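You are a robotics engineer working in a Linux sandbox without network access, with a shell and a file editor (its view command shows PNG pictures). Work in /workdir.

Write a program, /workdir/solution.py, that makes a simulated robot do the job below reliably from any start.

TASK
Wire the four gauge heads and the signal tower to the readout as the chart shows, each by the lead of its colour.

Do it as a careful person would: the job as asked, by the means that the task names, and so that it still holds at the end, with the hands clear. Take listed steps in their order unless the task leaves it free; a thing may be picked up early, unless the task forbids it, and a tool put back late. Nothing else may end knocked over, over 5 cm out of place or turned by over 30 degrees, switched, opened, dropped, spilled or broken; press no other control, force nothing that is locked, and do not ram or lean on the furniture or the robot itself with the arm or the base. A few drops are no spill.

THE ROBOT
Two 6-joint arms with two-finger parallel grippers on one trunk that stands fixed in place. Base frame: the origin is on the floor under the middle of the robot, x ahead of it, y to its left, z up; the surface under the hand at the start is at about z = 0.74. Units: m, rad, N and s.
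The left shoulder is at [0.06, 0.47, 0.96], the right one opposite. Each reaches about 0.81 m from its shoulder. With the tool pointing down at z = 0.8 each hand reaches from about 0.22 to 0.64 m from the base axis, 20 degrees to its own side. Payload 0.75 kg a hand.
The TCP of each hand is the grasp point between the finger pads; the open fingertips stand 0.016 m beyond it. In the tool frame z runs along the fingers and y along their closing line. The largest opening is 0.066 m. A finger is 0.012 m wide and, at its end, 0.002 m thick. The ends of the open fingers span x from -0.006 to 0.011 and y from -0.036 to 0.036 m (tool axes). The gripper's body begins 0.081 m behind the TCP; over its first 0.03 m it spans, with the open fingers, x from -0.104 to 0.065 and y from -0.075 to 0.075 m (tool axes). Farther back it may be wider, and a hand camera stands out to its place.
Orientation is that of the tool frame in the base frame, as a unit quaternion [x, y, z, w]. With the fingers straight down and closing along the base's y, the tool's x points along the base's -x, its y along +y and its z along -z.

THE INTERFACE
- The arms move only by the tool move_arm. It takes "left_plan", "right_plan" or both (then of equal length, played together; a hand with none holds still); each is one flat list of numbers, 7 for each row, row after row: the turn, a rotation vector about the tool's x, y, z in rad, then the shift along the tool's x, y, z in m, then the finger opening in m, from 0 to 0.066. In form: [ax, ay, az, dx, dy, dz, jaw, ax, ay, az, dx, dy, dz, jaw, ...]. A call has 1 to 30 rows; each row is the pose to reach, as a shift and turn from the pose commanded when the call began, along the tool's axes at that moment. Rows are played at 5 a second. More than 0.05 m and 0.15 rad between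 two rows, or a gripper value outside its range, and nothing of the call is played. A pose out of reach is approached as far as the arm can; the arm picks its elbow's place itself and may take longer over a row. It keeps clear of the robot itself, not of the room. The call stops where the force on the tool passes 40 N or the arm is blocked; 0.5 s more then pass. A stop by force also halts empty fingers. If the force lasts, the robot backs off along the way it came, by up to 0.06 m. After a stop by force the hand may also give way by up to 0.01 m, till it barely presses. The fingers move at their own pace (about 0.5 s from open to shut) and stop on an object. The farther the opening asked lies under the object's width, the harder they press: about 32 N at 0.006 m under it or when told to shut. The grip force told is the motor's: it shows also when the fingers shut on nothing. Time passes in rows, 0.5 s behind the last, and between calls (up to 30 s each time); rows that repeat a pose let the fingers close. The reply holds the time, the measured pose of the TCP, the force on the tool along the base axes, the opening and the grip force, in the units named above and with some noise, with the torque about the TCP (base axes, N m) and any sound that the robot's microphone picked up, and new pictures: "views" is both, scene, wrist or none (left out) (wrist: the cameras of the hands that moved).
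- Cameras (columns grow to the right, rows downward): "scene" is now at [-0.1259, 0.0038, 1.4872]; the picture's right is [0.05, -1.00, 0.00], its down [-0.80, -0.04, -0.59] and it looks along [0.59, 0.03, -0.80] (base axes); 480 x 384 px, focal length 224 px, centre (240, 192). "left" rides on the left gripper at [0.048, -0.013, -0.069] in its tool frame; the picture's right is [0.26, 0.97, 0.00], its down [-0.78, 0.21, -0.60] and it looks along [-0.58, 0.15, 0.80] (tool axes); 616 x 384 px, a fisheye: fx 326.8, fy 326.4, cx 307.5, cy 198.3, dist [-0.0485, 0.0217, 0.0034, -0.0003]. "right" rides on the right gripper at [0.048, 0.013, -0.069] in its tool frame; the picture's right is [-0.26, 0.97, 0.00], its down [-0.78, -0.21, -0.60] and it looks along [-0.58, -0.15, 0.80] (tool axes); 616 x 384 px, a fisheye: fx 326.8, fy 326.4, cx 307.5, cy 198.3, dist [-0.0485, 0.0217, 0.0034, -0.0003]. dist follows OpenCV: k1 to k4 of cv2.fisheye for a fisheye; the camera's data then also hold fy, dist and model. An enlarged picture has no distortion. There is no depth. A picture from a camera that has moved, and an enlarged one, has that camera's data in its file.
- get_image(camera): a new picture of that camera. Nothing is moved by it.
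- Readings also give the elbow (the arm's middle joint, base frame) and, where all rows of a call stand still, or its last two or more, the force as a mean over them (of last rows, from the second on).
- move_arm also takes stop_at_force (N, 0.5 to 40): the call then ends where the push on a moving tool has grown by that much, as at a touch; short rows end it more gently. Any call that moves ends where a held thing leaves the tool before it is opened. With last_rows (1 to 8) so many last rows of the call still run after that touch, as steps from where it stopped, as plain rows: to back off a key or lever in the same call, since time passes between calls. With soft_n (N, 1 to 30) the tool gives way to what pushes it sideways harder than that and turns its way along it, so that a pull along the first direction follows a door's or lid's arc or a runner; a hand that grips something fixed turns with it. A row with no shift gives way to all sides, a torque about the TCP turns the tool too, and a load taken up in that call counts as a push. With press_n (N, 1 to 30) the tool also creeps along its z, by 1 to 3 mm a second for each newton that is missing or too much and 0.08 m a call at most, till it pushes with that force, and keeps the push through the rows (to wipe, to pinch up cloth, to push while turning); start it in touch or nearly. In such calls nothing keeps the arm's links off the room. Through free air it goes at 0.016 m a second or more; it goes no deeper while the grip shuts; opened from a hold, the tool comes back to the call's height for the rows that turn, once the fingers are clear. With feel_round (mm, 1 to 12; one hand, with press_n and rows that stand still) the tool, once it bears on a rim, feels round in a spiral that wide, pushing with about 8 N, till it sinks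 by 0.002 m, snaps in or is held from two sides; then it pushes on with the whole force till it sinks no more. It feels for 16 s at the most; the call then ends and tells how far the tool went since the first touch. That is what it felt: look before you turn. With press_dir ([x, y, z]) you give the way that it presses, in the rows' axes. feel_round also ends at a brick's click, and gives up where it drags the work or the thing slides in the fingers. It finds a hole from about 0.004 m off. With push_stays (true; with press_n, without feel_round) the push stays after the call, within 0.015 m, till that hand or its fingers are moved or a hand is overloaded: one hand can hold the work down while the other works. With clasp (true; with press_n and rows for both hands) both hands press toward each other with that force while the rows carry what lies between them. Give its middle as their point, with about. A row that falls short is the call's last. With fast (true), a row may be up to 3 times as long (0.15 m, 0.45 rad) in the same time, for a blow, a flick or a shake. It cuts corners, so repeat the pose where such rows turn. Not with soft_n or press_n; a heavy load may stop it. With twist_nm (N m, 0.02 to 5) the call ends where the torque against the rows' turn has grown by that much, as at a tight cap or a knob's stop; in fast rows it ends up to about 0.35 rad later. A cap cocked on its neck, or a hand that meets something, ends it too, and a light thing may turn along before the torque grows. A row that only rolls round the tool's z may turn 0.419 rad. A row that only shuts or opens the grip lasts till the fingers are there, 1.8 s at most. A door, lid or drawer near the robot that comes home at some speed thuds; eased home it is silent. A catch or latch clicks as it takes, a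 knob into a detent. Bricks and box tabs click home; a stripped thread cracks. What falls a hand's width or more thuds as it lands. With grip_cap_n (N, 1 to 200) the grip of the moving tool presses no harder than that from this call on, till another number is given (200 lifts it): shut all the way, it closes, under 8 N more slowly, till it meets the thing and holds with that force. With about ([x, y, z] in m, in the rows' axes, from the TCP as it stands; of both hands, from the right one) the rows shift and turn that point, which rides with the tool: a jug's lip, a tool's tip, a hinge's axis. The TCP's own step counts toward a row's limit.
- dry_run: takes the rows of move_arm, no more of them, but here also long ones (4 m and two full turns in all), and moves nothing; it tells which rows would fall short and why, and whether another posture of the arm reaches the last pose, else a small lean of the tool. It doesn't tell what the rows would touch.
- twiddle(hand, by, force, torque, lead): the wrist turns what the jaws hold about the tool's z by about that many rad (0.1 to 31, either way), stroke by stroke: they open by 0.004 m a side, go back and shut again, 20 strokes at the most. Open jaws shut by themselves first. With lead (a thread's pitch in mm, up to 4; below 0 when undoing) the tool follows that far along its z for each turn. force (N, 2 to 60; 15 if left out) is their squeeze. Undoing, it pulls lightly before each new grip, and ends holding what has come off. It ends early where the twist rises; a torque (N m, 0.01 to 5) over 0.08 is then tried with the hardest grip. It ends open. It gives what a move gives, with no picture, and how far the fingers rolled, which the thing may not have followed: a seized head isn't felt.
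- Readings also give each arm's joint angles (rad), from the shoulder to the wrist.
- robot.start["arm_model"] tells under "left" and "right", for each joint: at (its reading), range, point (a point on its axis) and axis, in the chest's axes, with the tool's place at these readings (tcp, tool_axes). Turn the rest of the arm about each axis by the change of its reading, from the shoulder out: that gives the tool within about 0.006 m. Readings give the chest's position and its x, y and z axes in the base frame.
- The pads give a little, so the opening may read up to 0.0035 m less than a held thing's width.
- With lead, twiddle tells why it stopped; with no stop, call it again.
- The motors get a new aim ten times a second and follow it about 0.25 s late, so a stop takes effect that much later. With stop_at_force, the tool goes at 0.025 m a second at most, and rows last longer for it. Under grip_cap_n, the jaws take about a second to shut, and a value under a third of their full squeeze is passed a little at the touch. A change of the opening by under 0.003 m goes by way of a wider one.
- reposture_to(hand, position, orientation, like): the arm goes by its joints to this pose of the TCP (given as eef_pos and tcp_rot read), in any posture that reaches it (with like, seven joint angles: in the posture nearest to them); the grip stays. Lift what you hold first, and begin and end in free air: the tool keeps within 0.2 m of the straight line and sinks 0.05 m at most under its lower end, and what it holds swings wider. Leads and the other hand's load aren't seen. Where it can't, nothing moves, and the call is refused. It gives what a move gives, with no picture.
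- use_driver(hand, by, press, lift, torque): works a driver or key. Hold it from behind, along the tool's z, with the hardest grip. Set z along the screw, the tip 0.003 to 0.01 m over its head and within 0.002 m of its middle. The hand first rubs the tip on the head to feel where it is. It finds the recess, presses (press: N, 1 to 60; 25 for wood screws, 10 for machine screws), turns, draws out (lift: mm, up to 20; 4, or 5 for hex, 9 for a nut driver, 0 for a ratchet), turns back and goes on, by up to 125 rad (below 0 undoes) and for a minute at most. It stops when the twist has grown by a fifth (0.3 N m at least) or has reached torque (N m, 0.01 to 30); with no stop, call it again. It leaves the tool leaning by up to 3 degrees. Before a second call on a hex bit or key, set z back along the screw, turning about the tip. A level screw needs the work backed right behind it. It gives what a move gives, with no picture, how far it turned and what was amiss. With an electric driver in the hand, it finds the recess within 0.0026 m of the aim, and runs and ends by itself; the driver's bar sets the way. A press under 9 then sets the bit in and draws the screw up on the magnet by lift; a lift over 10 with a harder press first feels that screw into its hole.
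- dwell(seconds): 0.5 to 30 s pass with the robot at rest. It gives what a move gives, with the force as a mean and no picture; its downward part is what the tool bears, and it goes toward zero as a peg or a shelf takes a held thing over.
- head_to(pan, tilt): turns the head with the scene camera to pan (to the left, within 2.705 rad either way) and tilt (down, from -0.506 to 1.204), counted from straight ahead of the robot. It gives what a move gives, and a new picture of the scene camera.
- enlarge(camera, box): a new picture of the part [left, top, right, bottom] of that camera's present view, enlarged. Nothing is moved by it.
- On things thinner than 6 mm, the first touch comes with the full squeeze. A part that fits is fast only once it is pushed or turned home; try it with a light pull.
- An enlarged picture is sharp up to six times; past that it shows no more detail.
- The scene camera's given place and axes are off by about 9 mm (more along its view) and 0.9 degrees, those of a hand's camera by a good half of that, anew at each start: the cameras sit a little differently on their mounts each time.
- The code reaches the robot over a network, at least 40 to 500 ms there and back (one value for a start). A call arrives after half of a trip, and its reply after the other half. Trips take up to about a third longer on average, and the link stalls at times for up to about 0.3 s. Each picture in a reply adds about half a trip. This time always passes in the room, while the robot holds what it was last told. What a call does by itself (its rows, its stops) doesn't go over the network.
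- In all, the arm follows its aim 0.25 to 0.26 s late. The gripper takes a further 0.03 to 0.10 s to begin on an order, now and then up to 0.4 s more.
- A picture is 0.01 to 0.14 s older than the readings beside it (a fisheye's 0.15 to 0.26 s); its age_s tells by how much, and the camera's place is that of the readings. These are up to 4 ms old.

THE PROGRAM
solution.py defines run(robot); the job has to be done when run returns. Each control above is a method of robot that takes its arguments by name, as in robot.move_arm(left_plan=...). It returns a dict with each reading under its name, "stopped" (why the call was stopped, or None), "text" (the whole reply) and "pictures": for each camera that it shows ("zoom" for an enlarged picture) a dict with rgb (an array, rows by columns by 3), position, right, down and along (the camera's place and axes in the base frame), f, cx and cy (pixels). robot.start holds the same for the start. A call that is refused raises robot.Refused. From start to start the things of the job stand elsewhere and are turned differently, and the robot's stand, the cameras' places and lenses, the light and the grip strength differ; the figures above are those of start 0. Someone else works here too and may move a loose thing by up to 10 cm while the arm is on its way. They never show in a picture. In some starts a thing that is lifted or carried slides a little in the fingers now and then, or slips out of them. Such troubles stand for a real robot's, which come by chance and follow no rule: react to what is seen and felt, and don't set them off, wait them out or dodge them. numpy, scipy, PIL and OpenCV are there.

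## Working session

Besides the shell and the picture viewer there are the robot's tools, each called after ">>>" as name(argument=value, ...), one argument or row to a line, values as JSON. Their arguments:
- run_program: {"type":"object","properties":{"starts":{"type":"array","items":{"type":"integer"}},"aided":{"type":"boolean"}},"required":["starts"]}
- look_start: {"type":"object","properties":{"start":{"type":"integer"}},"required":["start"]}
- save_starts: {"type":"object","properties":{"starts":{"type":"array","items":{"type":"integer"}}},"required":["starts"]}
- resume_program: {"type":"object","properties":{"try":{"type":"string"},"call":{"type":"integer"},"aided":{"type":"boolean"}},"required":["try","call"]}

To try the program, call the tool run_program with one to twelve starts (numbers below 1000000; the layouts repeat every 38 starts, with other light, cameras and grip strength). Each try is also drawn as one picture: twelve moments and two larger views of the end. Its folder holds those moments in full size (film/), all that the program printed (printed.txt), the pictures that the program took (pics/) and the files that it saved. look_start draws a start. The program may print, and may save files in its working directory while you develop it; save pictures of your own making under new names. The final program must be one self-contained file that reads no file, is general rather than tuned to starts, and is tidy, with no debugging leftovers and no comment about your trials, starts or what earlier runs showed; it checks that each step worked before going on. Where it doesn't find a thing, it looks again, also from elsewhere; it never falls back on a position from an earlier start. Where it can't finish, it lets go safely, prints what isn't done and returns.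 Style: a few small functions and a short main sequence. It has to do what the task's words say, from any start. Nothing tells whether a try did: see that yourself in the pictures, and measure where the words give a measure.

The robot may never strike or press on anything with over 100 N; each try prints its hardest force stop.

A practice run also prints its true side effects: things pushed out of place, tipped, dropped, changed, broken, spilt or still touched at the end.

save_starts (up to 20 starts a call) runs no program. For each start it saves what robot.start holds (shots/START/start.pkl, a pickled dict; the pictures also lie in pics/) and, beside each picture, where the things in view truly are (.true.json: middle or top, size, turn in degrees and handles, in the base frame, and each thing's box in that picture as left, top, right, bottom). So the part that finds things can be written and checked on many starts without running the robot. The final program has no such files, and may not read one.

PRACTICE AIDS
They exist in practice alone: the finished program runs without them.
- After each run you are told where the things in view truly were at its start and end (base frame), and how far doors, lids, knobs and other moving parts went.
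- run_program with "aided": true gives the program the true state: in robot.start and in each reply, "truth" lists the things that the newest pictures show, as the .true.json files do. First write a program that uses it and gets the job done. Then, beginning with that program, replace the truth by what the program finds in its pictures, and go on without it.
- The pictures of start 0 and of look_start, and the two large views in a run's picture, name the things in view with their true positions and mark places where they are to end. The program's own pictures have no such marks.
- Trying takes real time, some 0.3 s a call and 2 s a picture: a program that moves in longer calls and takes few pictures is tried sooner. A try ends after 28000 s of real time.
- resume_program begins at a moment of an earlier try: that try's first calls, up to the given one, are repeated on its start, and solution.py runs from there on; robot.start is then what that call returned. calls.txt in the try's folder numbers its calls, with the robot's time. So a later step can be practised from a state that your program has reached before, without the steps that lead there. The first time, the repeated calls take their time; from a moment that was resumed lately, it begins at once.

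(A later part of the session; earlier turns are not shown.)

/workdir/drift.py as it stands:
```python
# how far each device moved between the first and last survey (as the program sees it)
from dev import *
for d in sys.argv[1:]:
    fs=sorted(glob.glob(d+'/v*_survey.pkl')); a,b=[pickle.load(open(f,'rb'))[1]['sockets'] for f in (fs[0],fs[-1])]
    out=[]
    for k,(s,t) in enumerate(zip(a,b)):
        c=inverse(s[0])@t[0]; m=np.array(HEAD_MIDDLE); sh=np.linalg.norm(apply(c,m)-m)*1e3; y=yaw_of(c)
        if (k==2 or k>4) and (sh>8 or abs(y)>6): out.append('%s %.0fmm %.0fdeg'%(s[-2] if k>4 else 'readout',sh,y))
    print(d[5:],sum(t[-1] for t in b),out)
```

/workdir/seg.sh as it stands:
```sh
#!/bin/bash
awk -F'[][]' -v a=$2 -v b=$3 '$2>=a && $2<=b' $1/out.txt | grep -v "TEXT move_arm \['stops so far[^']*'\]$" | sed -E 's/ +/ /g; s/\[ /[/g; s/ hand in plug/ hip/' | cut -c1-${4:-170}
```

>>> run_program(
  starts=[24,26,21,19],
)

```text
start 24: the program ran to its end; ended at 639 s after 409 calls; force stops 0; side effects: none; picture: runs/026_start24/film.png
truly, at the start (base frame, m): blue lead middle [0.361, 0.016, 0.743]; blue plug middle [0.277, 0.124, 0.747], turned -156.0 degrees; blue plug middle [0.316, 0.145, 0.747], turned 116.0 degrees; yellow lead middle [0.481, 0.348, 0.743]; yellow plug middle [0.387, 0.249, 0.747], turned -31.0 degrees; yellow plug middle [0.424, 0.224, 0.747], turned 141.0 degrees; green lead middle [0.253, -0.338, 0.742]; green plug middle [0.294, -0.208, 0.747], turned -27.0 degrees; green plug middle [0.333, -0.228, 0.747], turned -27.0 degrees; red lead middle [0.402, -0.125, 0.744]; red plug middle [0.44, 0.01, 0.748], turned 162.0 degrees; red plug middle [0.476, -0.015, 0.747], turned 150.0 degrees; black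 lead middle [0.426, -0.351, 0.743]; black plug middle [0.414, -0.216, 0.747], turned 167.0 degrees; black plug middle [0.458, -0.219, 0.747], turned 6.0 degrees; bore head middle [0.557, 0.211, 0.797], turned -100.0 degrees
truly, at the end (base frame, m): blue lead middle [0.452, 0.215, 0.764]; blue plug middle [0.545, 0.064, 0.77], turned -100.0 degrees; blue plug middle [0.534, 0.362, 0.77], turned -109.0 degrees; yellow lead middle [0.399, 0.179, 0.752]; yellow plug middle [0.553, 0.109, 0.77], turned -94.0 degrees; yellow plug middle [0.5, 0.22, 0.77], turned -96.0 degrees; green lead middle [0.393, -0.106, 0.757]; green plug middle [0.531, -0.026, 0.77], turned -102.0 degrees; green plug middle [0.512, -0.195, 0.77], turned -99.0 degrees; red lead middle [0.437, -0.133, 0.761]; red plug middle [0.538, 0.019, 0.77], turned 81.0 degrees; black lead middle [0.417, -0.213, 0.763]; black plug middle [0.485, -0.388, 0.77], turned 74.0 degrees; black plug middle [0.524, -0.072, 0.77], turned 82.0 degrees; signal tower middle [0.54, -0.407, 0.814], turned -108.0 degrees; thickness head middle [0.592, 0.36, 0.815], turned -93.0 degrees

start 26: the program ran to its end; ended at 2932 s after 1876 calls; force stops 2, the hardest at 57 N; side effects: ro readout was pushed out of place; picture: runs/026_start26/film.png
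truly, at the start (base frame, m): blue lead middle [0.376, 0.072, 0.749]; blue plug middle [0.277, 0.163, 0.747], turned -145.0 degrees; blue plug middle [0.312, 0.189, 0.747], turned 40.0 degrees; yellow lead middle [0.417, 0.335, 0.743]; yellow plug middle [0.401, 0.199, 0.747], turned 7.0 degrees; yellow plug middle [0.444, 0.201, 0.747], turned 179.0 degrees; green lead middle [0.306, -0.344, 0.743]; green plug middle [0.27, -0.213, 0.747], turned -179.0 degrees; green plug middle [0.314, -0.208, 0.747], turned 12.0 degrees; red lead middle [0.373, -0.057, 0.743]; red plug middle [0.394, 0.078, 0.747], turned 157.0 degrees; red plug middle [0.435, 0.064, 0.747], turned 147.0 degrees; black lead middle [0.42, -0.337, 0.743]; black plug middle [0.39, -0.204, 0.747], turned 178.0 degrees; black plug middle [0.434, -0.202, 0.747], turned 9.0 degrees; runout head middle [0.53, -0.197, 0.787], turned -96.0 degrees
truly, at the end (base frame, m): blue lead middle [0.313, 0.263, 0.752]; blue plug middle [0.326, 0.111, 0.748], turned -59.0 degrees; yellow lead middle [0.312, 0.239, 0.756]; yellow plug middle [0.281, 0.091, 0.748], turned -148.0 degrees; yellow plug middle [0.487, 0.224, 0.77], turned -74.0 degrees; green lead middle [0.33, -0.271, 0.749]; green plug middle [0.266, -0.212, 0.748], turned -8.0 degrees; green plug middle [0.386, -0.127, 0.773], turned -66.0 degrees; red lead middle [0.378, -0.106, 0.748]; red plug middle [0.371, -0.084, 0.775], turned -75.0 degrees; red plug middle [0.403, 0.055, 0.747], turned -28.0 degrees; black lead middle [0.476, -0.266, 0.781]; black plug middle [0.398, -0.171, 0.771], turned 105.0 degrees; thickness head middle [0.537, 0.383, 0.815], turned -75.0 degrees; flatness head middle [0.523, -0.319, 0.81], turned -107.0 degrees
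Looking again: something holds the black plug back.
Looking again: the black plug did not find its socket.
Looking again: the fingers missed the black cable.
Looking again: the right arm fell short (stopped in row 5 (right hand): the force on the tool passed its limit at 57 N (the readings are from after the stop); the commanded pose is now the measured one).
Looking again: the yellow plug did not find its socket.
Looking again: the red plug sits badly between the fingers.
Looking again: the fingers missed the red cable.
Looking again: the fingers missed the red cable.
Looking again: the red plug is not where it was.
Looking again: the yellow plug did not find its socket.
Looking again: the yellow plug did not click.
Looking again: the left arm fell short (stopped in row 4 (left hand): the force on the tool passed its limit at 55 N (the readings are from after the stop); the commanded pose is now the measured one).
Looking again: the fingers do not hold the blue plug.
Looking again: the blue plug did not click.
Looking again: the blue plug did not find its socket.
Looking again: the yellow plug did not find its socket.
Looking again: the yellow plug did not find its socket.
Looking again: the right hand did not arrive.
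Looking again: the yellow plug did not find its socket.
Looking again: the blue plug did not click.
Looking again: the red plug is not where it was.
Looking again: the red plug is not where it was.
Looking again: the red plug is not where it was.
Looking again: the red plug is not where it was.
Looking again: the red plug is not where it was.
Looking again: the red plug is not where it was.
Looking again: the blue plug did not find its socket.
Not done: the red lead is plugged in at 1 of its 2 ends.
Not done: the yellow lead is plugged in at 1 of its 2 ends.
Not done: the green lead is plugged in at 1 of its 2 ends.
Not done: the blue lead is plugged in at 1 of its 2 ends.

start 21: the program ran to its end; ended at 1545 s after 922 calls; force stops 0; side effects: none; picture: runs/026_start21/film.png
truly, at the start (base frame, m): blue lead middle [0.334, -0.123, 0.743]; blue plug middle [0.288, -0.002, 0.747], turned -158.0 degrees; blue plug middle [0.328, 0.016, 0.747], turned 27.0 degrees; yellow lead middle [0.372, 0.287, 0.743]; yellow plug middle [0.381, 0.151, 0.747], turned 18.0 degrees; yellow plug middle [0.424, 0.161, 0.747], turned -170.0 degrees; green lead middle [0.3, -0.403, 0.743]; green plug middle [0.285, -0.267, 0.747], turned 172.0 degrees; green plug middle [0.329, -0.27, 0.747], turned 3.0 degrees; red lead middle [0.455, -0.081, 0.743]; red plug middle [0.38, 0.033, 0.747], turned -166.0 degrees; red plug middle [0.42, 0.051, 0.747], turned -164.0 degrees; black lead middle [0.489, -0.312, 0.743]; black plug middle [0.42, -0.195, 0.747], turned -161.0 degrees; black plug middle [0.46, -0.179, 0.747], turned -167.0 degrees; bore head middle [0.53, 0.175, 0.797], turned -104.0 degrees
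truly, at the end (base frame, m): blue lead middle [0.412, 0.155, 0.758]; blue plug middle [0.509, 0.003, 0.77], turned -92.0 degrees; blue plug middle [0.442, 0.306, 0.77], turned -97.0 degrees; yellow lead middle [0.364, 0.111, 0.751]; yellow plug middle [0.51, 0.049, 0.77], turned -108.0 degrees; yellow plug middle [0.473, 0.189, 0.77], turned 76.0 degrees; green lead middle [0.411, -0.2, 0.757]; green plug middle [0.51, -0.089, 0.77], turned -88.0 degrees; green plug middle [0.538, -0.233, 0.77], turned 90.0 degrees; red lead middle [0.441, -0.188, 0.764]; red plug middle [0.51, -0.043, 0.77], turned -90.0 degrees; red plug middle [0.511, -0.341, 0.77], turned 101.0 degrees; black lead middle [0.518, -0.272, 0.772]; thickness head middle [0.499, 0.299, 0.815], turned -97.0 degrees; flatness head middle [0.568, -0.333, 0.81], turned -82.0 degrees; finger cot jar middle [0.315, 0.835, 0.769], turned -90.0 degrees
Looking again: a head in the way did not follow the hand.
Looking again: the right hand did not arrive.
Looking again: a head in the way did not follow the hand.
Looking again: the right hand did not arrive.
Looking again: the blue plug did not click.
Looking again: the blue plug did not find its socket.

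start 19: the program ran to its end; ended at 756 s after 494 calls; force stops 0; side effects: none; picture: runs/026_start19/film.png
truly, at the start (base frame, m): blue lead middle [0.302, -0.028, 0.743]; blue plug middle [0.294, 0.108, 0.747], turned 169.0 degrees; blue plug middle [0.338, 0.103, 0.747], turned 5.0 degrees; yellow lead middle [0.478, 0.371, 0.743]; yellow plug middle [0.397, 0.261, 0.747], turned -21.0 degrees; yellow plug middle [0.436, 0.241, 0.747], turned 150.0 degrees; green lead middle [0.331, -0.341, 0.743]; green plug middle [0.305, -0.208, 0.747], turned 177.0 degrees; green plug middle [0.349, -0.206, 0.747], turned 7.0 degrees; red lead middle [0.409, -0.031, 0.743]; red plug middle [0.387, 0.103, 0.747], turned 175.0 degrees; red plug middle [0.431, 0.103, 0.747], turned 173.0 degrees; black lead middle [0.455, -0.3, 0.743]; black plug middle [0.443, -0.172, 0.747], turned -174.0 degrees; black plug middle [0.486, -0.165, 0.747], turned 11.0 degrees; flatness head middle [0.546, -0.309, 0.81], turned -88.0 degrees
truly, at the end (base frame, m): blue lead middle [0.397, 0.178, 0.761]; blue plug middle [0.482, 0.055, 0.77], turned 94.0 degrees; blue plug middle [0.502, 0.306, 0.771], turned -86.0 degrees; yellow lead middle [0.355, 0.203, 0.758]; yellow plug middle [0.483, 0.101, 0.77], turned -91.0 degrees; yellow plug middle [0.466, 0.224, 0.77], turned 79.0 degrees; green lead middle [0.395, -0.166, 0.761]; green plug middle [0.481, -0.038, 0.77], turned -93.0 degrees; green plug middle [0.521, -0.197, 0.77], turned 94.0 degrees; red lead middle [0.411, -0.14, 0.769]; red plug middle [0.482, 0.008, 0.77], turned 93.0 degrees; red plug middle [0.477, -0.288, 0.77], turned 80.0 degrees; black lead middle [0.478, -0.242, 0.776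]; black plug middle [0.481, -0.084, 0.77], turned -91.0 degrees; flatness head middle [0.534, -0.3, 0.81], turned -102.0 degrees; thickness head middle [0.558, 0.322, 0.815], turned -73.0 degrees
```

```bash
cd /workdir; python3 drift.py runs/026_*; grep -hE 'SHOVE|SWING|PRINT' runs/026_start{24,19,21}/out.txt | cut -c1-260; echo; grep -E 'SHOVE|SWING|MOVE|PRINT|HOME|SURVEY' runs/026_start26/out.txt | head -50 | cut -c1-230
```

```text
026_start19 10 ['blue 44mm -1deg', 'red 14mm -14deg', 'black 38mm 21deg']
026_start21 10 ['red 43mm 11deg', 'black 97mm -10deg']
026_start24 10 ['blue 31mm -15deg']
026_start26 6 ['readout 154mm 28deg', 'black 34mm -15deg', 'red 30mm -15deg']
[63] SHOVE blue (515.8 370.4 770.0 y12.5 r0.0 t-0.0) -> (545.8 369.1 770.0 y-2.5 r0.0 t-0.0) 2 steps (-5.0 0.0 -10.0 y-0.0 r0.0 t-0.0) trouble blue 31.3>1.7 yellow 0.0>0.0 green 0.0>0.0 red 0.0>0.0 black 0.0>0.0
[76]   SWING [  5. -39.] -30 (532.9 372.4 770.0 y-16.8 r0.0 t-0.0) off (-3.1 -0.7 0.0 y0.7 r0.0 t-0.0)
[82]   SWING [ 5. 39.] 15 (540.7 369.7 770.0 y-2.4 r0.0 t-0.0) off (-2.0 0.1 0.0 y-0.6 r0.0 t-0.0)
[66] SHOVE blue (483.3 335.5 770.0 y16.4 r0.0 t-0.0) -> (516.4 307.5 770.0 y16.4 r0.0 t-0.0) 2 steps (-5.0 0.0 -10.0 y-0.0 r0.0 t-0.0) trouble blue 33.0>3.7 yellow 0.0>0.0 green 0.1>0.1 red 0.0>0.0 black 38.3>38.3
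[80]   SWING [  5. -39.] -22 (495.6 332.2 770.0 y-6.4 r0.0 t-0.0) off (-2.0 -6.9 0.0 y-0.3 r0.0 t-0.0)
[85]   SWING [84. 39.] 22 (515.6 305.7 770.0 y16.6 r0.0 t-0.0) off (3.3 4.1 0.0 y0.5 r0.0 t-0.0)
[98] SHOVE black (622.5 -300.6 770.0 y-17.3 r0.0 t-0.0) -> (652.8 -338.4 770.0 y5.2 r0.0 t-0.0) 3 steps (1.8 0.0 -11.0 y-0.0 r0.0 t36.0) trouble blue 3.8>3.8 yellow 0.0>0.0 green 0.1>0.1 red 0.0>0.0 black 38.3>24.0
[109]   SWING [84. 24.] 22 (628.2 -334.0 770.0 y4.8 r0.0 t-0.0) off (-0.1 0.2 0.0 y-0.3 r0.0 t-0.0)
[114]   SWING [  5. -24.] -30 (640.3 -333.9 770.0 y-25.4 r0.0 t-0.0) off (-0.4 -0.4 0.0 y-0.3 r0.0 t-0.0)
[119]   SWING [ 5. 24.] 30 (650.0 -338.4 770.0 y4.8 r0.0 t-0.0) off (-2.0 0.4 0.0 y0.3 r0.0 t-0.0)
[132] SHOVE red (497.0 -313.4 770.0 y2.0 r0.0 t-0.0) -> (486.2 -293.2 770.0 y-13.0 r0.0 t-0.0) 3 steps (-5.0 0.0 -10.0 y-0.0 r0.0 t-0.0) trouble blue 4.0>4.0 yellow 0.0>0.0 green 0.1>0.1 red 0.0>0.5 black 24.6>4.4
[143]   SWING [  5. -39.] 7 (491.0 -314.9 770.0 y9.4 r0.0 t-0.0) off (-1.0 -0.2 0.0 y-0.0 r0.0 t-0.0)
[148]   SWING [84. 39.] -15 (481.3 -293.2 770.0 y-5.4 r0.0 t-0.0) off (1.3 0.3 0.0 y0.1 r0.0 t-0.0)
[153]   SWING [  5. -39.] -7 (484.7 -293.2 770.0 y-12.7 r0.0 t-0.0) off (-1.7 -0.2 0.0 y0.2 r0.0 t-0.0)
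[68] SHOVE black (601.3 -337.5 770.0 y-8.2 r0.0 t-0.0) -> (606.8 -389.6 770.0 y14.3 r0.0 t-0.0) 2 steps (-2.8 0.0 -10.8 y-0.0 r0.0 t12.0) trouble blue 0.0>0.0 yellow 0.0>0.0 green 0.6>0.6 red 33.0>33.0 black 36.1>27.5
[79]   SWING [ 5. 24.] -15 (594.1 -334.5 770.0 y-23.0 r0.0 t-0.0) off (-1.5 -0.5 0.0 y0.2 r0.0 t-0.0)
[84]   SWING [84. 24.] 38 (603.4 -366.4 770.0 y16.3 r0.0 t-0.0) off (3.8 22.8 0.0 y1.8 r0.0 t-0.0)
[84] PRINT Looking again: a head in the way did not follow the hand.
[98] SHOVE black (604.1 -353.7 770.0 y8.1 r0.0 t-0.0) -> (621.0 -408.3 770.0 y23.1 r0.0 t-0.0) 3 steps (-0.5 0.0 -11.2 y-0.0 r0.0 t24.0) trouble blue 0.0>0.0 yellow 0.0>0.0 green 0.6>0.6 red 33.0>33.0 black 36.4>9.2
[109]   SWING [  5. -24.] -22 (613.3 -353.7 770.0 y-14.6 r0.0 t-0.0) off (0.1 -1.5 0.0 y-0.3 r0.0 t-0.0)
[114]   SWING [84. 24.] 22 (620.6 -385.9 770.0 y7.7 r0.0 t-0.0) off (0.0 1.1 0.0 y-0.1 r0.0 t-0.0)
[119]   SWING [ 84. -24.] 15 (619.9 -408.2 770.0 y22.4 r0.0 t-0.0) off (-0.1 0.6 0.0 y-0.3 r0.0 t-0.0)
[130] SHOVE black (619.9 -408.2 770.0 y22.4 r0.0 t-0.0) -> (613.4 -398.8 770.0 y14.9 r0.0 t-0.0) 1 steps (-0.5 0.0 -11.2 y-0.0 r0.0 t24.0) trouble blue 0.0>0.0 yellow 0.0>0.0 green 0.6>0.6 red 33.0>33.0 black 9.1>25.4
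[141]   SWING [84. 24.] -7 (614.3 -398.9 770.0 y14.8 r0.0 t-0.0) off (0.8 -0.3 0.0 y-0.1 r0.0 t-0.0)
[152] SHOVE red (480.4 -349.9 770.0 y-3.1 r0.0 t-0.0) -> (521.4 -331.3 770.0 y-10.6 r0.0 t-0.0) 3 steps (-5.0 0.0 -10.0 y-0.0 r0.0 t-0.0) trouble blue 0.0>0.0 yellow 0.0>0.0 green 0.6>0.2 red 33.0>13.4 black 25.5>10.8
[163]   SWING [ 84. -39.] -30 (514.4 -316.1 770.0 y-33.6 r0.0 t-0.0) off (1.8 -0.3 -0.0 y-0.5 r0.0 t-0.0)
[168]   SWING [84. 39.] 7 (513.7 -328.2 770.0 y-25.9 r0.0 t-0.0) off (0.3 0.1 0.0 y0.2 r0.0 t-0.0)
[176]   SWING [ 5. 39.] 15 (521.6 -328.2 770.0 y-10.2 r0.0 t-0.0) off (-2.2 4.1 0.0 y0.7 r0.0 t-0.0)
[187] SHOVE black (614.3 -398.9 770.0 y14.8 r0.0 t-0.0) -> (614.8 -410.3 770.0 y22.3 r0.0 t-0.0) 1 steps (-0.5 0.0 -11.2 y-0.0 r0.0 t24.0) trouble blue 0.0>0.0 yellow 0.0>0.0 green 0.2>0.2 red 11.4>11.4 black 9.9>8.8
[198]   SWING [ 84. -24.] 7 (615.6 -410.1 770.0 y22.3 r0.0 t-0.0) off (0.8 -0.1 0.0 y0.0 r0.0 t-0.0)
[249] PRINT Looking again: the right hand did not arrive.
[261] SHOVE black (614.2 -412.0 771.2 y21.7 r0.0 t-0.0) -> (646.6 -364.2 771.2 y14.2 r0.0 t-0.0) 6 steps (-0.5 0.0 -11.2 y-0.0 r0.0 t24.0) trouble blue 0.0>0.0 yellow 0.0>0.0 green 0.2>0.2 red 25.1>25.1 black 8.5>4.4
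[272]   SWING [  5. -24.] -30 (625.3 -409.7 770.0 y-8.7 r0.0 t-0.0) off (-0.7 -1.8 -1.2 y-0.4 r0.0 t-0.0)
[277]   SWING [ 5. 24.] 38 (638.6 -409.7 770.0 y28.5 r0.0 t-0.0) off (-1.9 1.5 0.0 y-0.3 r0.0 t-0.0)
[283]   SWING [  5. -24.] -22 (645.8 -405.9 770.0 y5.9 r0.0 t-0.0) off (-1.3 -0.7 0.0 y-0.1 r0.0 t-0.0)
[288]   SWING [ 84. -24.] -22 (659.6 -409.0 770.0 y-18.6 r0.0 t-0.0) off (11.3 -32.9 0.0 y-2.0 r0.0 t-0.0)
[288] PRINT Looking again: a head in the way did not follow the hand.
[389] SHOVE red (518.1 -326.2 770.0 y-11.3 r0.0 t-0.0) -> (523.2 -357.7 770.0 y11.2 r0.0 t-0.0) 2 steps (-5.0 0.0 -10.0 y-0.0 r0.0 t-0.0) trouble blue 0.0>0.0 yellow 0.0>0.0 green 0.5>0.5 red 22.8>3.5 black 13.3>13.3
[400]   SWING [ 84. -39.] 7 (514.3 -335.4 770.0 y-4.7 r0.0 t-0.0) off (2.7 1.2 0.0 y-1.0 r0.0 t-0.0)
[405]   SWING [84. 39.] 15 (528.2 -356.5 770.0 y10.7 r0.0 t-0.0) off (2.6 -0.1 0.0 y0.4 r0.0 t-0.0)
[416] SHOVE red (528.5 -361.3 770.0 y9.5 r0.0 t-0.0) -> (522.3 -350.9 770.0 y2.0 r0.0 t-0.0) 1 steps (-5.0 0.0 -10.0 y-0.0 r0.0 t-0.0) trouble blue 0.0>0.0 yellow 0.0>0.0 green 0.2>0.2 red 6.5>3.6 black 13.3>13.3
[427]   SWING [84. 39.] -7 (522.6 -351.8 770.0 y2.4 r0.0 t-0.0) off (0.2 -1.0 0.0 y0.5 r0.0 t-0.0)
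[471] PRINT Looking again: the right hand did not arrive.
[483] SHOVE red (515.8 -334.0 770.0 y-7.2 r0.0 t-0.0) -> (524.1 -366.1 770.0 y7.8 r0.0 t-0.0) 2 steps (-5.0 0.0 -10.0 y-0.0 r0.0 t-0.0) trouble blue 0.0>0.0 yellow 0.0>0.0 green 0.2>0.2 red 22.5>4.4 black 13.3>13.3
[495]   SWING [ 5. 39.] -7 (504.5 -332.9 770.0 y-15.6 r0.0 t-0.0) off (-6.2 -2.1 0.0 y-0.8 r0.0 t-0.0)
[500]   SWING [84. 39.] 22 (519.3 -366.6 770.0 y7.3 r0.0 t-0.0) off (2.2 -0.1 0.0 y0.4 r0.0 t-0.0)
[511] SHOVE red (519.7 -364.3 770.0 y7.3 r0.0 t-0.0) -> (519.8 -343.7 770.0 y7.3 r0.0 t-0.0) 2 steps (-5.0 0.0 -10.0 y-0.0 r0.0 t-0.0) trouble blue 0.0>0.0 yellow 0.0>0.0 green 0.2>0.2 red 5.4>3.7 black 13.3>13.3
[522]   SWING [ 84. -39.] -15 (530.9 -341.7 770.0 y-8.4 r0.0 t-0.0) off (0.8 0.8 0.0 y-0.7 r0.0 t-0.0)
[527]   SWING [  5. -39.] 15 (519.0 -343.5 770.0 y7.5 r0.0 t-0.0) off (-1.8 -0.4 0.0 y0.9 r0.0 t-0.0)
[764] PRINT Looking again: the blue plug did not click.
[829] PRINT Looking again: the blue plug did not find its socket.

[63] SURVEY v002_survey.jpg done 0 plugs 10 t 82
[63] SHOVE red (500.2 -302.3 770.0 y-2.4 r0.0 t-0.0) -> (486.6 -308.9 770.0 y-17.4 r0.0 t-0.0) 2 steps (-5.0 0.0 -10.0 y-0.0 r0.0 t-0.0) trouble blue 0.0>0.0 yellow 0.0>0.0 green 0.0>0.0 black 32.1>24.0 red 0.0>0.5
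[75]   SWING [ 5. 39.] -22 (483.5 -296.2 770.0 y-25.0 r0.0 t-0.0) off (-2.4 -0.4 0.0 y-0.1 r0.0 t-0.0)
[80]   SWING [84. 39.] 7 (485.5 -308.6 770.0 y-17.1 r0.0 t-0.0) off (1.2 0.0 0.0 y0.4 r0.0 t-0.0)
[93] SURVEY v003_survey.jpg done 0 plugs 10 t 227
[93] SHOVE black (629.2 -285.2 770.0 y-32.7 r0.0 t-0.0) -> (664.5 -291.3 770.0 y-47.7 r0.0 t-0.0) 3 steps (1.6 0.9 -11.0 y30.0 r0.0 t36.0) trouble blue 0.0>0.0 yellow 0.0>0.0 green 0.0>0.0 black 24.0>2.4 red 0.5>0.5
[104]   SWING [  5. -24.] -7 (630.7 -285.8 770.0 y-40.2 r0.0 t-0.0) off (-1.5 -0.4 0.0 y-0.1 r0.0 t-0.0)
[109]   SWING [84. 24.] 30 (625.0 -331.2 770.0 y-10.3 r0.0 t-0.0) off (1.7 -0.4 0.0 y-0.0 r0.0 t-0.0)
[114]   SWING [ 84. -24.] -38 (664.5 -292.0 770.0 y-47.8 r0.0 t-0.0) off (0.3 -0.5 0.0 y0.0 r0.0 t-0.0)
[127] SURVEY v004_survey.jpg done 0 plugs 10 t 328
[127] SHOVE red (486.4 -307.8 770.0 y-17.1 r0.0 t-0.0) -> (476.5 -305.4 770.0 y-17.1 r0.0 t-0.0) 2 steps (-5.0 0.0 -10.0 y-0.0 r0.0 t-0.0) trouble blue 0.0>0.0 yellow 0.0>0.0 green 0.0>0.0 black 4.2>2.7 red 0.5>0.5
[138]   SWING [  5. -39.] 7 (481.1 -307.9 770.0 y-9.5 r0.0 t-0.0) off (-0.1 -0.7 0.0 y0.1 r0.0 t-0.0)
[146]   SWING [ 5. 39.] -7 (474.7 -305.3 770.0 y-17.3 r0.0 t-0.0) off (-1.7 0.3 0.0 y-0.3 r0.0 t-0.0)
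[159] SURVEY v005_survey.jpg done 0 plugs 10 t 413
[159] MOVE right black (428.9 -190.6 747.3 y93.0 r-8.0 t-0.0) grip (-20.0 0.0 -4.4 y-0.0 r0.0 t23.0) connect (498.8 -71.8 770.0 y-11.0 r0.0 t-0.0) costs 0.7 0.1 0.0 tangle 0.00
[178]   HOME black 1 right (0.2 -0.5 -0.1 y0.6 r-0.9 t-0.5) True 2 [-13.4, -2.7, 2.5]
[191] SURVEY v013_survey.jpg done 1 plugs 9 t 456
[191] MOVE right black (384.2 -187.6 747.3 y60.8 r0.0 t-0.0) grip (-20.0 0.0 -4.4 y-0.0 r0.0 t23.0) connect (664.1 -292.6 770.0 y-46.1 r0.0 t-0.0) costs 2.2 0.0 0.9 tangle 0.01
[208] PRINT Looking again: something holds the black plug back.
[223] SURVEY v021_survey.jpg done 1 plugs 9 t 512
[223] MOVE right black (394.1 -197.1 747.3 y81.0 r0.0 t-0.0) grip (-20.0 0.0 -4.4 y-0.0 r0.0 t23.0) connect (664.0 -292.5 770.0 y-46.1 r0.0 t-0.0) costs 4.0 0.0 0.9 tangle 0.03
[277] PRINT Looking again: the black plug did not find its socket.
[292] SURVEY v049_survey.jpg done 1 plugs 9 t 649
[292] MOVE right black (368.6 -169.7 742.3 y13.0 r0.0 t-0.0) grip (-20.0 0.0 -4.4 y-0.0 r0.0 t23.0) tug (319.9 -180.9 747.3 y13.0 r0.0 t-0.0) costs 5.8 0.0 0.0 tangle 0.16
[301] PRINT Looking again: the fingers missed the black cable.
[312] SURVEY v050_survey.jpg done 1 plugs 7 t 689
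[319] MOVE right black (382.2 -152.0 747.3 y-153.4 r0.0 t-0.0) grip (-21.0 0.0 -4.4 y-0.0 r0.0 t15.0) hand_over (370.0 -300.0 747.3 y-90.0 r0.0 t-0.0) costs 5.3 0.4 0.0 tangle 0.02
[321] PRINT Looking again: the right arm fell short (stopped in row 5 (right hand): the force on the tool passed its limit at 57 N (the readings are from after the stop); the commanded pose is now the measured one).
[334] SURVEY v051_survey.jpg done 1 plugs 8 t 734
[334] MOVE right black (292.2 -454.7 747.3 y42.6 r8.0 t-0.0) grip (-20.0 0.0 -4.4 y-0.0 r0.0 t23.0) connect (664.1 -292.5 770.0 y-46.4 r0.0 t-0.0) costs 7.8 0.1 0.9 tangle 0.18
[355]   HOME black 2 right (0.5 -0.5 -2.4 y0.4 r-0.3 t-0.7) True 3 [-13.8, 6.1, 1.4]
[371] SURVEY v059_survey.jpg done 2 plugs 7 t 803
[371] MOVE right green (307.9 -195.4 747.3 y97.1 r0.0 t-0.0) grip (-20.0 0.0 -4.4 y-0.0 r0.0 t23.0) connect (399.7 -116.6 770.0 y12.6 r0.0 t-0.0) costs 0.5 0.0 0.0 tangle 0.00
[390]   HOME green 1 right (0.5 -0.3 -0.4 y0.3 r-0.4 t-0.8) True 2 [-10.2, -4.0, 1.4]
[403] SURVEY v067_survey.jpg done 3 plugs 6 t 867
[403] MOVE left yellow (395.9 188.7 747.3 y-88.0 r0.0 t-0.0) grip (-20.0 0.0 -4.4 y-0.0 r0.0 t23.0) connect (370.4 18.4 770.0 y12.3 r0.0 t-0.0) costs 1.2 0.0 0.0 tangle 0.04
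[456] PRINT Looking again: the yellow plug did not find its socket.
[470] SURVEY v095_survey.jpg done 3 plugs 6 t 1118
[492] MOVE left red (382.8 93.6 747.3 y73.4 r-8.0 t-0.0) grip (-8.0 -0.0 -4.4 y180.0 r0.0 t23.0) hand_over (280.0 -60.0 747.3 y60.0 r0.0 t-0.0) costs 13.7 1.1 0.0 tangle 0.79
[502] PRINT Looking again: the red plug sits badly between the fingers.
[516] SURVEY v100_survey.jpg done 3 plugs 6 t 1297
[538] MOVE right red (343.0 -25.8 742.3 y75.1 r-16.0 t0.0) grip (-20.0 0.0 -4.4 y-0.0 r0.0 t23.0) tug (297.7 -47.0 747.3 y75.1 r0.0 t-0.0) costs 8.5 0.7 0.0 tangle 0.63
[544] PRINT Looking again: the fingers missed the red cable.
[555] SURVEY v101_survey.jpg done 3 plugs 6 t 1443
[577] MOVE right red (338.7 -40.9 742.3 y77.2 r-16.0 t-0.0) grip (-21.0 0.0 -4.4 y-0.0 r0.0 t15.0) tug (294.3 -63.7 747.3 y77.2 r0.0 t-0.0) costs 10.7 1.0 0.0 tangle 0.66
[584] PRINT Looking again: the fingers missed the red cable.
[595] SURVEY v102_survey.jpg done 3 plugs 6 t 1594
[617] MOVE right red (346.4 -16.3 742.3 y72.4 r-24.0 t-0.0) grip (-20.0 0.0 -4.4 y-0.0 r0.0 t23.0) tug (300.2 -35.4 747.3 y72.4 r0.0 t-0.0) costs 12.5 1.0 0.0 tangle 0.66
[638] SURVEY v103_survey.jpg done 3 plugs 6 t 1759
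[660] MOVE left red (377.9 93.6 747.3 y73.3 r0.0 t-0.0) grip (-9.0 -0.0 -4.4 y180.0 r0.0 t29.0) hand_over (280.0 -30.0 747.3 y90.0 r-8.0 t-0.0) costs 13.3 1.3 1.3 tangle 0.44
```

View /workdir/runs/026_start26/film.png

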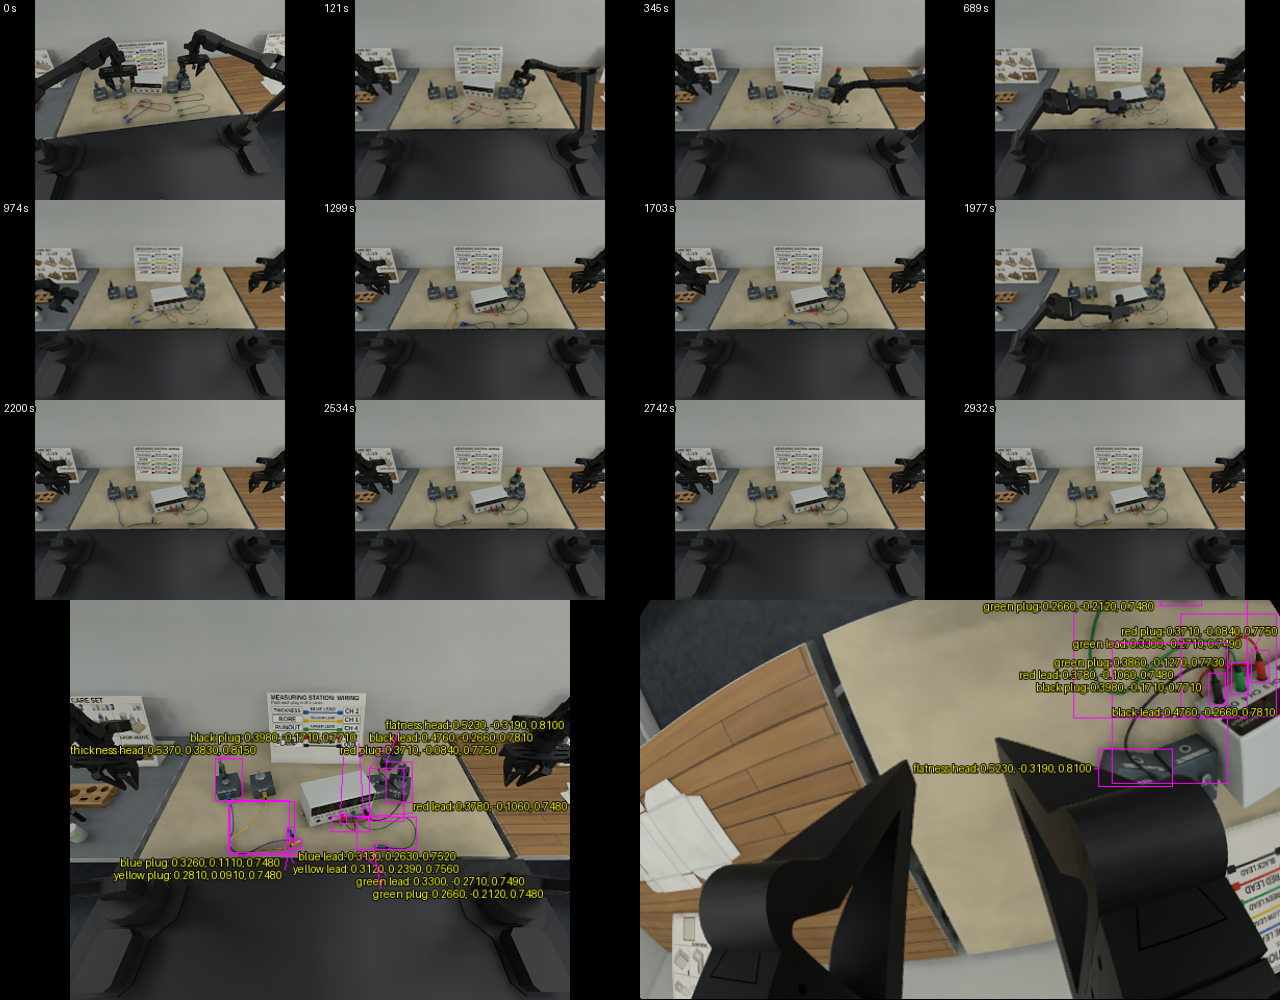

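```bash
cd /workdir && ./seg.sh runs/026_start26 292 322 | cut -c1-200; echo ......; ./seg.sh runs/026_start26 200 209 | cut -c1-200;  echo ......; ./seg.sh runs/026_start26 232 262 | cut -c1-200
```

```text
[292] SURVEY v049_survey.jpg done 1 plugs 9 t 649
[292] HEADS black (664.1 -292.5 770.0 y-46.2 r0.0 t-0.0) 0.75; red (475.9 -305.0 770.0 y-18.0 r0.0 t-0.0) 0.71;
[292] MOVE right black (368.6 -169.7 742.3 y13.0 r0.0 t-0.0) grip (-20.0 0.0 -4.4 y-0.0 r0.0 t23.0) tug (319.9 -180.9 747.3 y13.0 r0.0 t-0.0) costs 5.8 0.0 0.0 tangle 0.1
[293] go r 12 (349.1 -174.2 778.0 y13.0 r0.0 t23.0) err [-0.6 3.5 0.7] F [0.8, 0.8, 1.1] 0.0237 
[294] go r 1 (349.1 -174.2 762.9 y13.0 r0.0 t23.0) err [-2.2 1.2 -0.4] F [-0.8, -1.1, 0.8] 0.0237 
[295] go r 1 (349.1 -174.2 752.0 y13.0 r0.0 t23.0) err [-1.1 2.3 1.2] F [-1.3, -1.5, 1.5] 0.0237 
[296] go r 2 (349.1 -174.2 745.0 y13.0 r0.0 t23.0) err [1. 3.9 2.3] F [-0.2, 0.2, 1.4] 0.0237 
[297] go r 2 (349.1 -174.2 743.0 y13.0 r0.0 t23.0) err [1.1 3.5 2.7] F [0.0, 0.2, 2.2] 0.0237 
[298] go r 2 (349.1 -174.2 741.0 y13.0 r0.0 t23.0) err [1.3 3.2 2.2] F [-0.5, 0.8, 0.9] 0.0237 
[299] go r 2 (349.1 -174.2 739.0 y13.0 r0.0 t23.0) err [1.1 2.9 2.8] F [-3.4, -1.4, 6.0] 0.0239 
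[301] go r 1 (349.1 -174.2 750.0 y13.0 r0.0 t23.0) err [-0.7 -1.9 -2.4] F [2.2, 1.6, -4.2] 0.0005 
[301] PRINT Looking again: the fingers missed the black cable.
[302] go r 2 (335.3 -178.9 779.9 y13.1 r-0.5 t22.6) err [-1.2 0.5 -1.6] F [2.9, 3.8, -2.4] 0.0005 
[303] go r 12 (280.0 -500.0 1030.0 y0.0 r-0.0 t0.0) err [1.7 18.1 -5. ] F [3.6, 7.9, -8.7] 0.0008 
[312] SURVEY v050_survey.jpg done 1 plugs 7 t 689
[312] HEADS black (664.1 -292.5 770.0 y-46.0 r0.0 t-0.0) 0.75; red (475.9 -305.2 770.0 y-18.1 r0.0 t-0.0) 0.71;
[313] TEXT move_arm ['heard: thud']
[313] go r 13 (290.0 -80.0 900.0 y90.0 r-0.0 t0.0) err [5.7 -0.8 2.6] F [-2.4, -3.8, -1.0] 0.066 
[315] go r 3 (290.0 -200.0 900.0 y90.0 r-0.0 t0.0) err [5.5 -1.3 2.6] F [2.9, 3.4, -0.5] 0.066 
[317] go r 3 (290.0 -320.0 900.0 y90.0 r-0.0 t-0.0) err [2.4 -0.7 2.9] F [2.7, 2.3, 0.4] 0.066 
[319] go r 14 (280.0 -500.0 1030.0 y0.0 r-0.0 t0.0) err [-1.4 -0.2 -3.9] F [0.8, 0.4, -1.9] 0.066 
[319] MOVE right black (382.2 -152.0 747.3 y-153.4 r0.0 t-0.0) grip (-21.0 0.0 -4.4 y-0.0 r0.0 t15.0) hand_over (370.0 -300.0 747.3 y-90.0 r0.0 t-0.0) costs 5.3 0.4 0.0 t
[321] TEXT move_arm ['stopped in row 5 (right hand): the force on the tool passed its limit at 57 N (the readings are from after the stop); the commanded pose is now the 
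[321] PRINT Looking again: the right arm fell short (stopped in row 5 (right hand): the force on the tool passed its limit at 57 N (the readings are from after the stop);
[322] go r 2 (410.0 -138.0 896.8 y-155.2 r-0.3 t13.4) err [0.3 1. -0.3] F [-3.2, -1.3, -1.0] 0.0291 
......
[200] go r 2 (374.8 -203.0 782.2 y61.5 r0.0 t23.0) err [-0.5 -1. -2.8] F [-0.1, 1.4, -3.1] 0.0138 
[201] plug v016_black.jpg (383.6 -187.4 786.2 y62.3 r0.0 t1.0) d (-1.1 -0.2 2.6 y0.8 r-0.0 t1.4) f 0.74 hip (-19.1 0.5 -6.5 y-0.8 r-0.0 t21.6)
[203] go r 30 (632.5 -259.0 763.5 y-46.9 r-0.0 t21.6) err [0.2 1.1 -5. ] F [1.2, 0.9, 0.5] 0.0138 
[204] plug v017_black.jpg (645.9 -272.1 764.3 y-45.7 r-0.2 t-1.3) d (0.2 0.2 -0.5 y0.5 r0.0 t-0.5) f 0.62 hip (-19.2 0.4 -6.2 y-1.2 r-0.0 t22.1)
[204] ring2 v018_ring.jpg (665.1 -293.5 771.3 y-46.5 r0.0 t-0.0) d (1.4 0.1 1.3 y-0.4 r0.0 t-0.0) f 0.94
[205] go r 1 (635.3 -262.2 765.7 y-47.8 r-0.0 t22.1) err [-4.7 -0.7 -7.4] F [1.9, 1.1, -1.2] 0.0138 
[206] plug v019_black.jpg (643.4 -277.0 764.7 y-46.7 r-1.2 t-0.3) d (-0.1 -0.1 0.4 y-0.2 r0.0 t0.4) f 0.65 hip (-19.1 0.4 -6.4 y-1.0 r-0.0 t21.7)
[206] ring2 v020_ring.jpg (664.9 -293.9 771.5 y-46.6 r0.0 t-0.0) d (0.2 -0.4 0.2 y-0.1 r0.0 t-0.0) f 0.69
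[207] go r 1 (637.9 -265.6 765.7 y-47.6 r-0.0 t21.7) err [1.3 6.7 3.3] F [-5.6, -2.2, -0.9] 0.0135 
[208] go r 1 (633.6 -260.1 765.0 y-47.4 r-0.0 t21.6) err [-4. -0.9 -10.2] F [8.2, 3.5, -2.2] 0.0135 
[208] PRINT Looking again: something holds the black plug back.
......
[232] go r 2 (390.5 -212.6 782.3 y81.9 r0.0 t23.0) err [-2.5 0.5 -3.5] F [0.8, 0.7, -3.3] 0.0135 
[233] plug v024_black.jpg (391.1 -193.8 783.8 y82.2 r0.7 t1.5) d (-1.5 -0.4 0.8 y0.2 r-0.0 t2.0) f 0.67 hip (-18.7 0.5 -4.6 y-0.2 r-0.0 t21.0)
[235] go r 32 (632.7 -259.3 765.4 y-46.3 r-0.0 t21.0) err [-0.9 0.3 -2.1] F [0.0, 0.7, 0.4] 0.0138 
[236] plug v025_black.jpg (644.3 -272.8 767.8 y-46.1 r-0.1 t-0.3) d (-0.0 0.0 0.1 y0.3 r-0.0 t0.0) f 0.60 hip (-18.6 0.5 -4.6 y-0.5 r-0.0 t21.0)
[236] ring2 v026_ring.jpg (665.7 -293.7 771.4 y-46.6 r0.0 t-0.0) d (2.0 0.4 1.4 y-0.5 r0.0 t-0.0) f 0.81
[237] go r 1 (636.4 -262.7 767.4 y-47.1 r-0.0 t21.0) err [0.4 0.2 0.4] F [-7.7, -3.2, 0.9] 0.0138 
[238] plug v027_black.jpg (649.5 -276.5 772.2 y-45.9 r-0.5 t0.1) d (0.2 -0.1 -0.2 y-0.0 r0.0 t0.2) f 0.66 hip (-18.9 0.6 -4.4 y-0.5 r-0.0 t20.9)
[238] ring2 v028_ring.jpg (665.4 -293.7 771.2 y-46.4 r0.0 t-0.0) d (-0.2 -0.2 -0.2 y0.2 r0.0 t-0.0) f 0.75
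[239] go r 1 (638.6 -265.5 767.4 y-46.9 r-0.0 t20.9) err [-1. 2.5 1.3] F [-6.1, -3.4, -0.8] 0.0138 
[240] go r 1 (641.4 -268.4 767.4 y-46.9 r-0.0 t20.9) err [-1.2 -0.5 -1.3] F [-4.3, -2.3, 1.3] 0.0138 
[241] go r 6 (648.9 -276.4 767.4 y-46.9 r-0.0 t20.9) err [-3.5 4.3 -0.1] F [-11.1, -4.2, 2.0] 0.0138 
[241] ENTER False (-10.5 -0.1 0.3 y-0.1 r-0.2 t-0.6)
[242] go r 1 (634.2 -260.0 766.8 y-46.9 r-0.0 t20.9) err [-4.6 -0.9 -10.5] F [8.5, 4.8, -2.3] 0.0135 
[243] plug v029_black.jpg (642.1 -274.9 760.9 y-46.7 r-0.8 t0.5) d (-0.1 -0.1 0.3 y-0.5 r0.0 t0.7) f 0.63 hip (-18.9 0.5 -4.4 y-0.0 r-0.0 t20.1)
[243] ring2 v030_ring.jpg (665.3 -294.0 771.4 y-46.7 r0.0 t-0.0) d (0.2 -0.3 0.2 y-0.3 r0.0 t-0.0) f 0.71
[244] go r 1 (635.9 -262.8 767.6 y-46.7 r-0.0 t20.1) err [-3.2 -0.2 -5.2] F [-1.8, -1.2, -2.3] 0.0135 
[245] plug v031_black.jpg (645.3 -277.0 766.7 y-46.5 r-0.4 t-0.4) d (-0.0 0.0 -0.0 y0.1 r0.0 t-0.1) f 0.58 hip (-18.8 0.5 -4.5 y-0.1 r-0.0 t20.3)
[245] ring2 v032_ring.jpg (665.3 -294.0 771.4 y-46.3 r0.0 t-0.0) d (-0.1 -0.0 0.0 y0.4 r0.0 t-0.0) f 0.76
[246] go r 1 (638.4 -266.0 767.6 y-46.4 r-0.0 t20.3) err [1.4 -0. 4.4] F [-8.1, -4.1, 1.2] 0.0135 
[247] go r 1 (641.1 -268.9 767.6 y-46.4 r-0.0 t20.3) err [-0.1 1.7 1.4] F [-7.9, -4.5, 0.6] 0.0135 
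[248] go r 6 (648.7 -276.8 767.6 y-46.4 r-0.0 t20.3) err [-3. 4.6 -0.2] F [-12.1, -5.0, 0.4] 0.0135 
[248] ENTER False (-10.3 0.4 0.3 y-0.1 r-0.3 t-0.4)
[249] go r 1 (634.0 -260.5 767.0 y-46.4 r-0.0 t20.3) err [-3.2 -0.4 -10.1] F [7.7, 4.1, -2.1] 0.0135 
[250] plug v033_black.jpg (643.6 -275.0 760.5 y-46.2 r-0.6 t-0.7) d (0.3 -0.1 -0.7 y-0.2 r-0.0 t-0.5) f 0.58 hip (-19.0 0.5 -3.9 y0.1 r-0.0 t20.8)
[250] ring2 v034_ring.jpg (665.6 -293.5 772.4 y-46.4 r0.0 t-0.0) d (-0.1 0.6 0.9 y-0.1 r0.0 t-0.0) f 0.79
[251] go r 1 (634.9 -263.4 768.9 y-46.3 r-0.0 t20.8) err [-4.1 -2. -11.3] F [0.1, -0.6, -2.6] 0.0135 
[252] plug v035_black.jpg (643.5 -279.3 762.2 y-46.3 r-1.3 t0.4) d (-0.2 0.1 0.8 y0.0 r-0.0 t1.0) f 0.64 hip (-18.9 0.5 -4.4 y0.1 r-0.0 t19.8)
[252] ring2 v036_ring.jpg (665.7 -294.3 771.2 y-46.7 r0.0 t-0.0) d (0.7 -0.5 -1.1 y-0.3 r0.0 t-0.0) f 0.65
[253] go r 1 (637.9 -267.1 767.3 y-46.6 r-0.0 t19.8) err [0.8 1.2 2.6] F [-1.5, -0.5, -1.2] 0.0135 
[254] go r 1 (640.6 -270.0 767.3 y-46.6 r-0.0 t19.8) err [0.7 0. 2.5] F [-8.0, -3.0, 0.0] 0.0135 
[255] go r 6 (648.2 -278.0 767.3 y-46.6 r-0.0 t19.8) err [-2.8 5.7 0.3] F [-9.9, -3.6, 0.4] 0.0135 
[255] ENTER False (-11.1 0.1 0.7 y0.5 r0.0 t-0.4)
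[256] go r 1 (634.6 -260.6 766.8 y-46.6 r-0.0 t19.8) err [-0.7 0.1 -5.9] F [9.6, 5.7, -2.6] 0.0135 
[257] plug v037_black.jpg (646.5 -274.6 765.1 y-46.8 r-0.6 t-0.8) d (-0.1 -0.1 -0.2 y-0.2 r-0.0 t-0.6) f 0.61 hip (-18.8 0.5 -4.5 y0.2 r-0.0 t20.4)
[257] ring2 v038_ring.jpg (665.6 -293.6 771.4 y-46.5 r0.0 t-0.0) d (-0.6 0.4 0.2 y0.1 r0.0 t-0.0) f 0.91
[258] go r 1 (636.2 -262.5 769.0 y-46.3 r-0.0 t20.4) err [-0.8 -0.7 -5.7] F [8.7, 4.5, -2.1] 0.0135 
[259] plug v039_black.jpg (648.0 -277.3 767.7 y-46.6 r-0.4 t0.2) d (0.1 0.0 -0.1 y0.1 r-0.0 t0.0) f 0.65 hip (-18.9 0.5 -4.4 y0.2 r-0.0 t20.4)
[259] ring2 v040_ring.jpg (665.3 -293.8 771.2 y-46.5 r0.0 t-0.0) d (-0.0 -0.4 -0.2 y-0.0 r0.0 t-0.0) f 0.82
[260] go r 1 (638.6 -265.6 768.8 y-46.3 r-0.0 t20.4) err [0.6 0.3 1.8] F [-1.3, -1.0, -2.2] 0.0135 
[261] go r 1 (641.3 -268.5 768.8 y-46.3 r-0.0 t20.4) err [0.8 1.6 3. ] F [-2.8, -1.6, 0.7] 0.0135 
[262] go r 6 (648.9 -276.5 768.8 y-46.3 r-0.0 t20.4) err [-3.8 7.3 0.4] F [-10.1, -2.6, 0.1] 0.0135 
[262] ENTER False (-12.8 1.9 2.3 y0.3 r-0.2 t-0.5)
```

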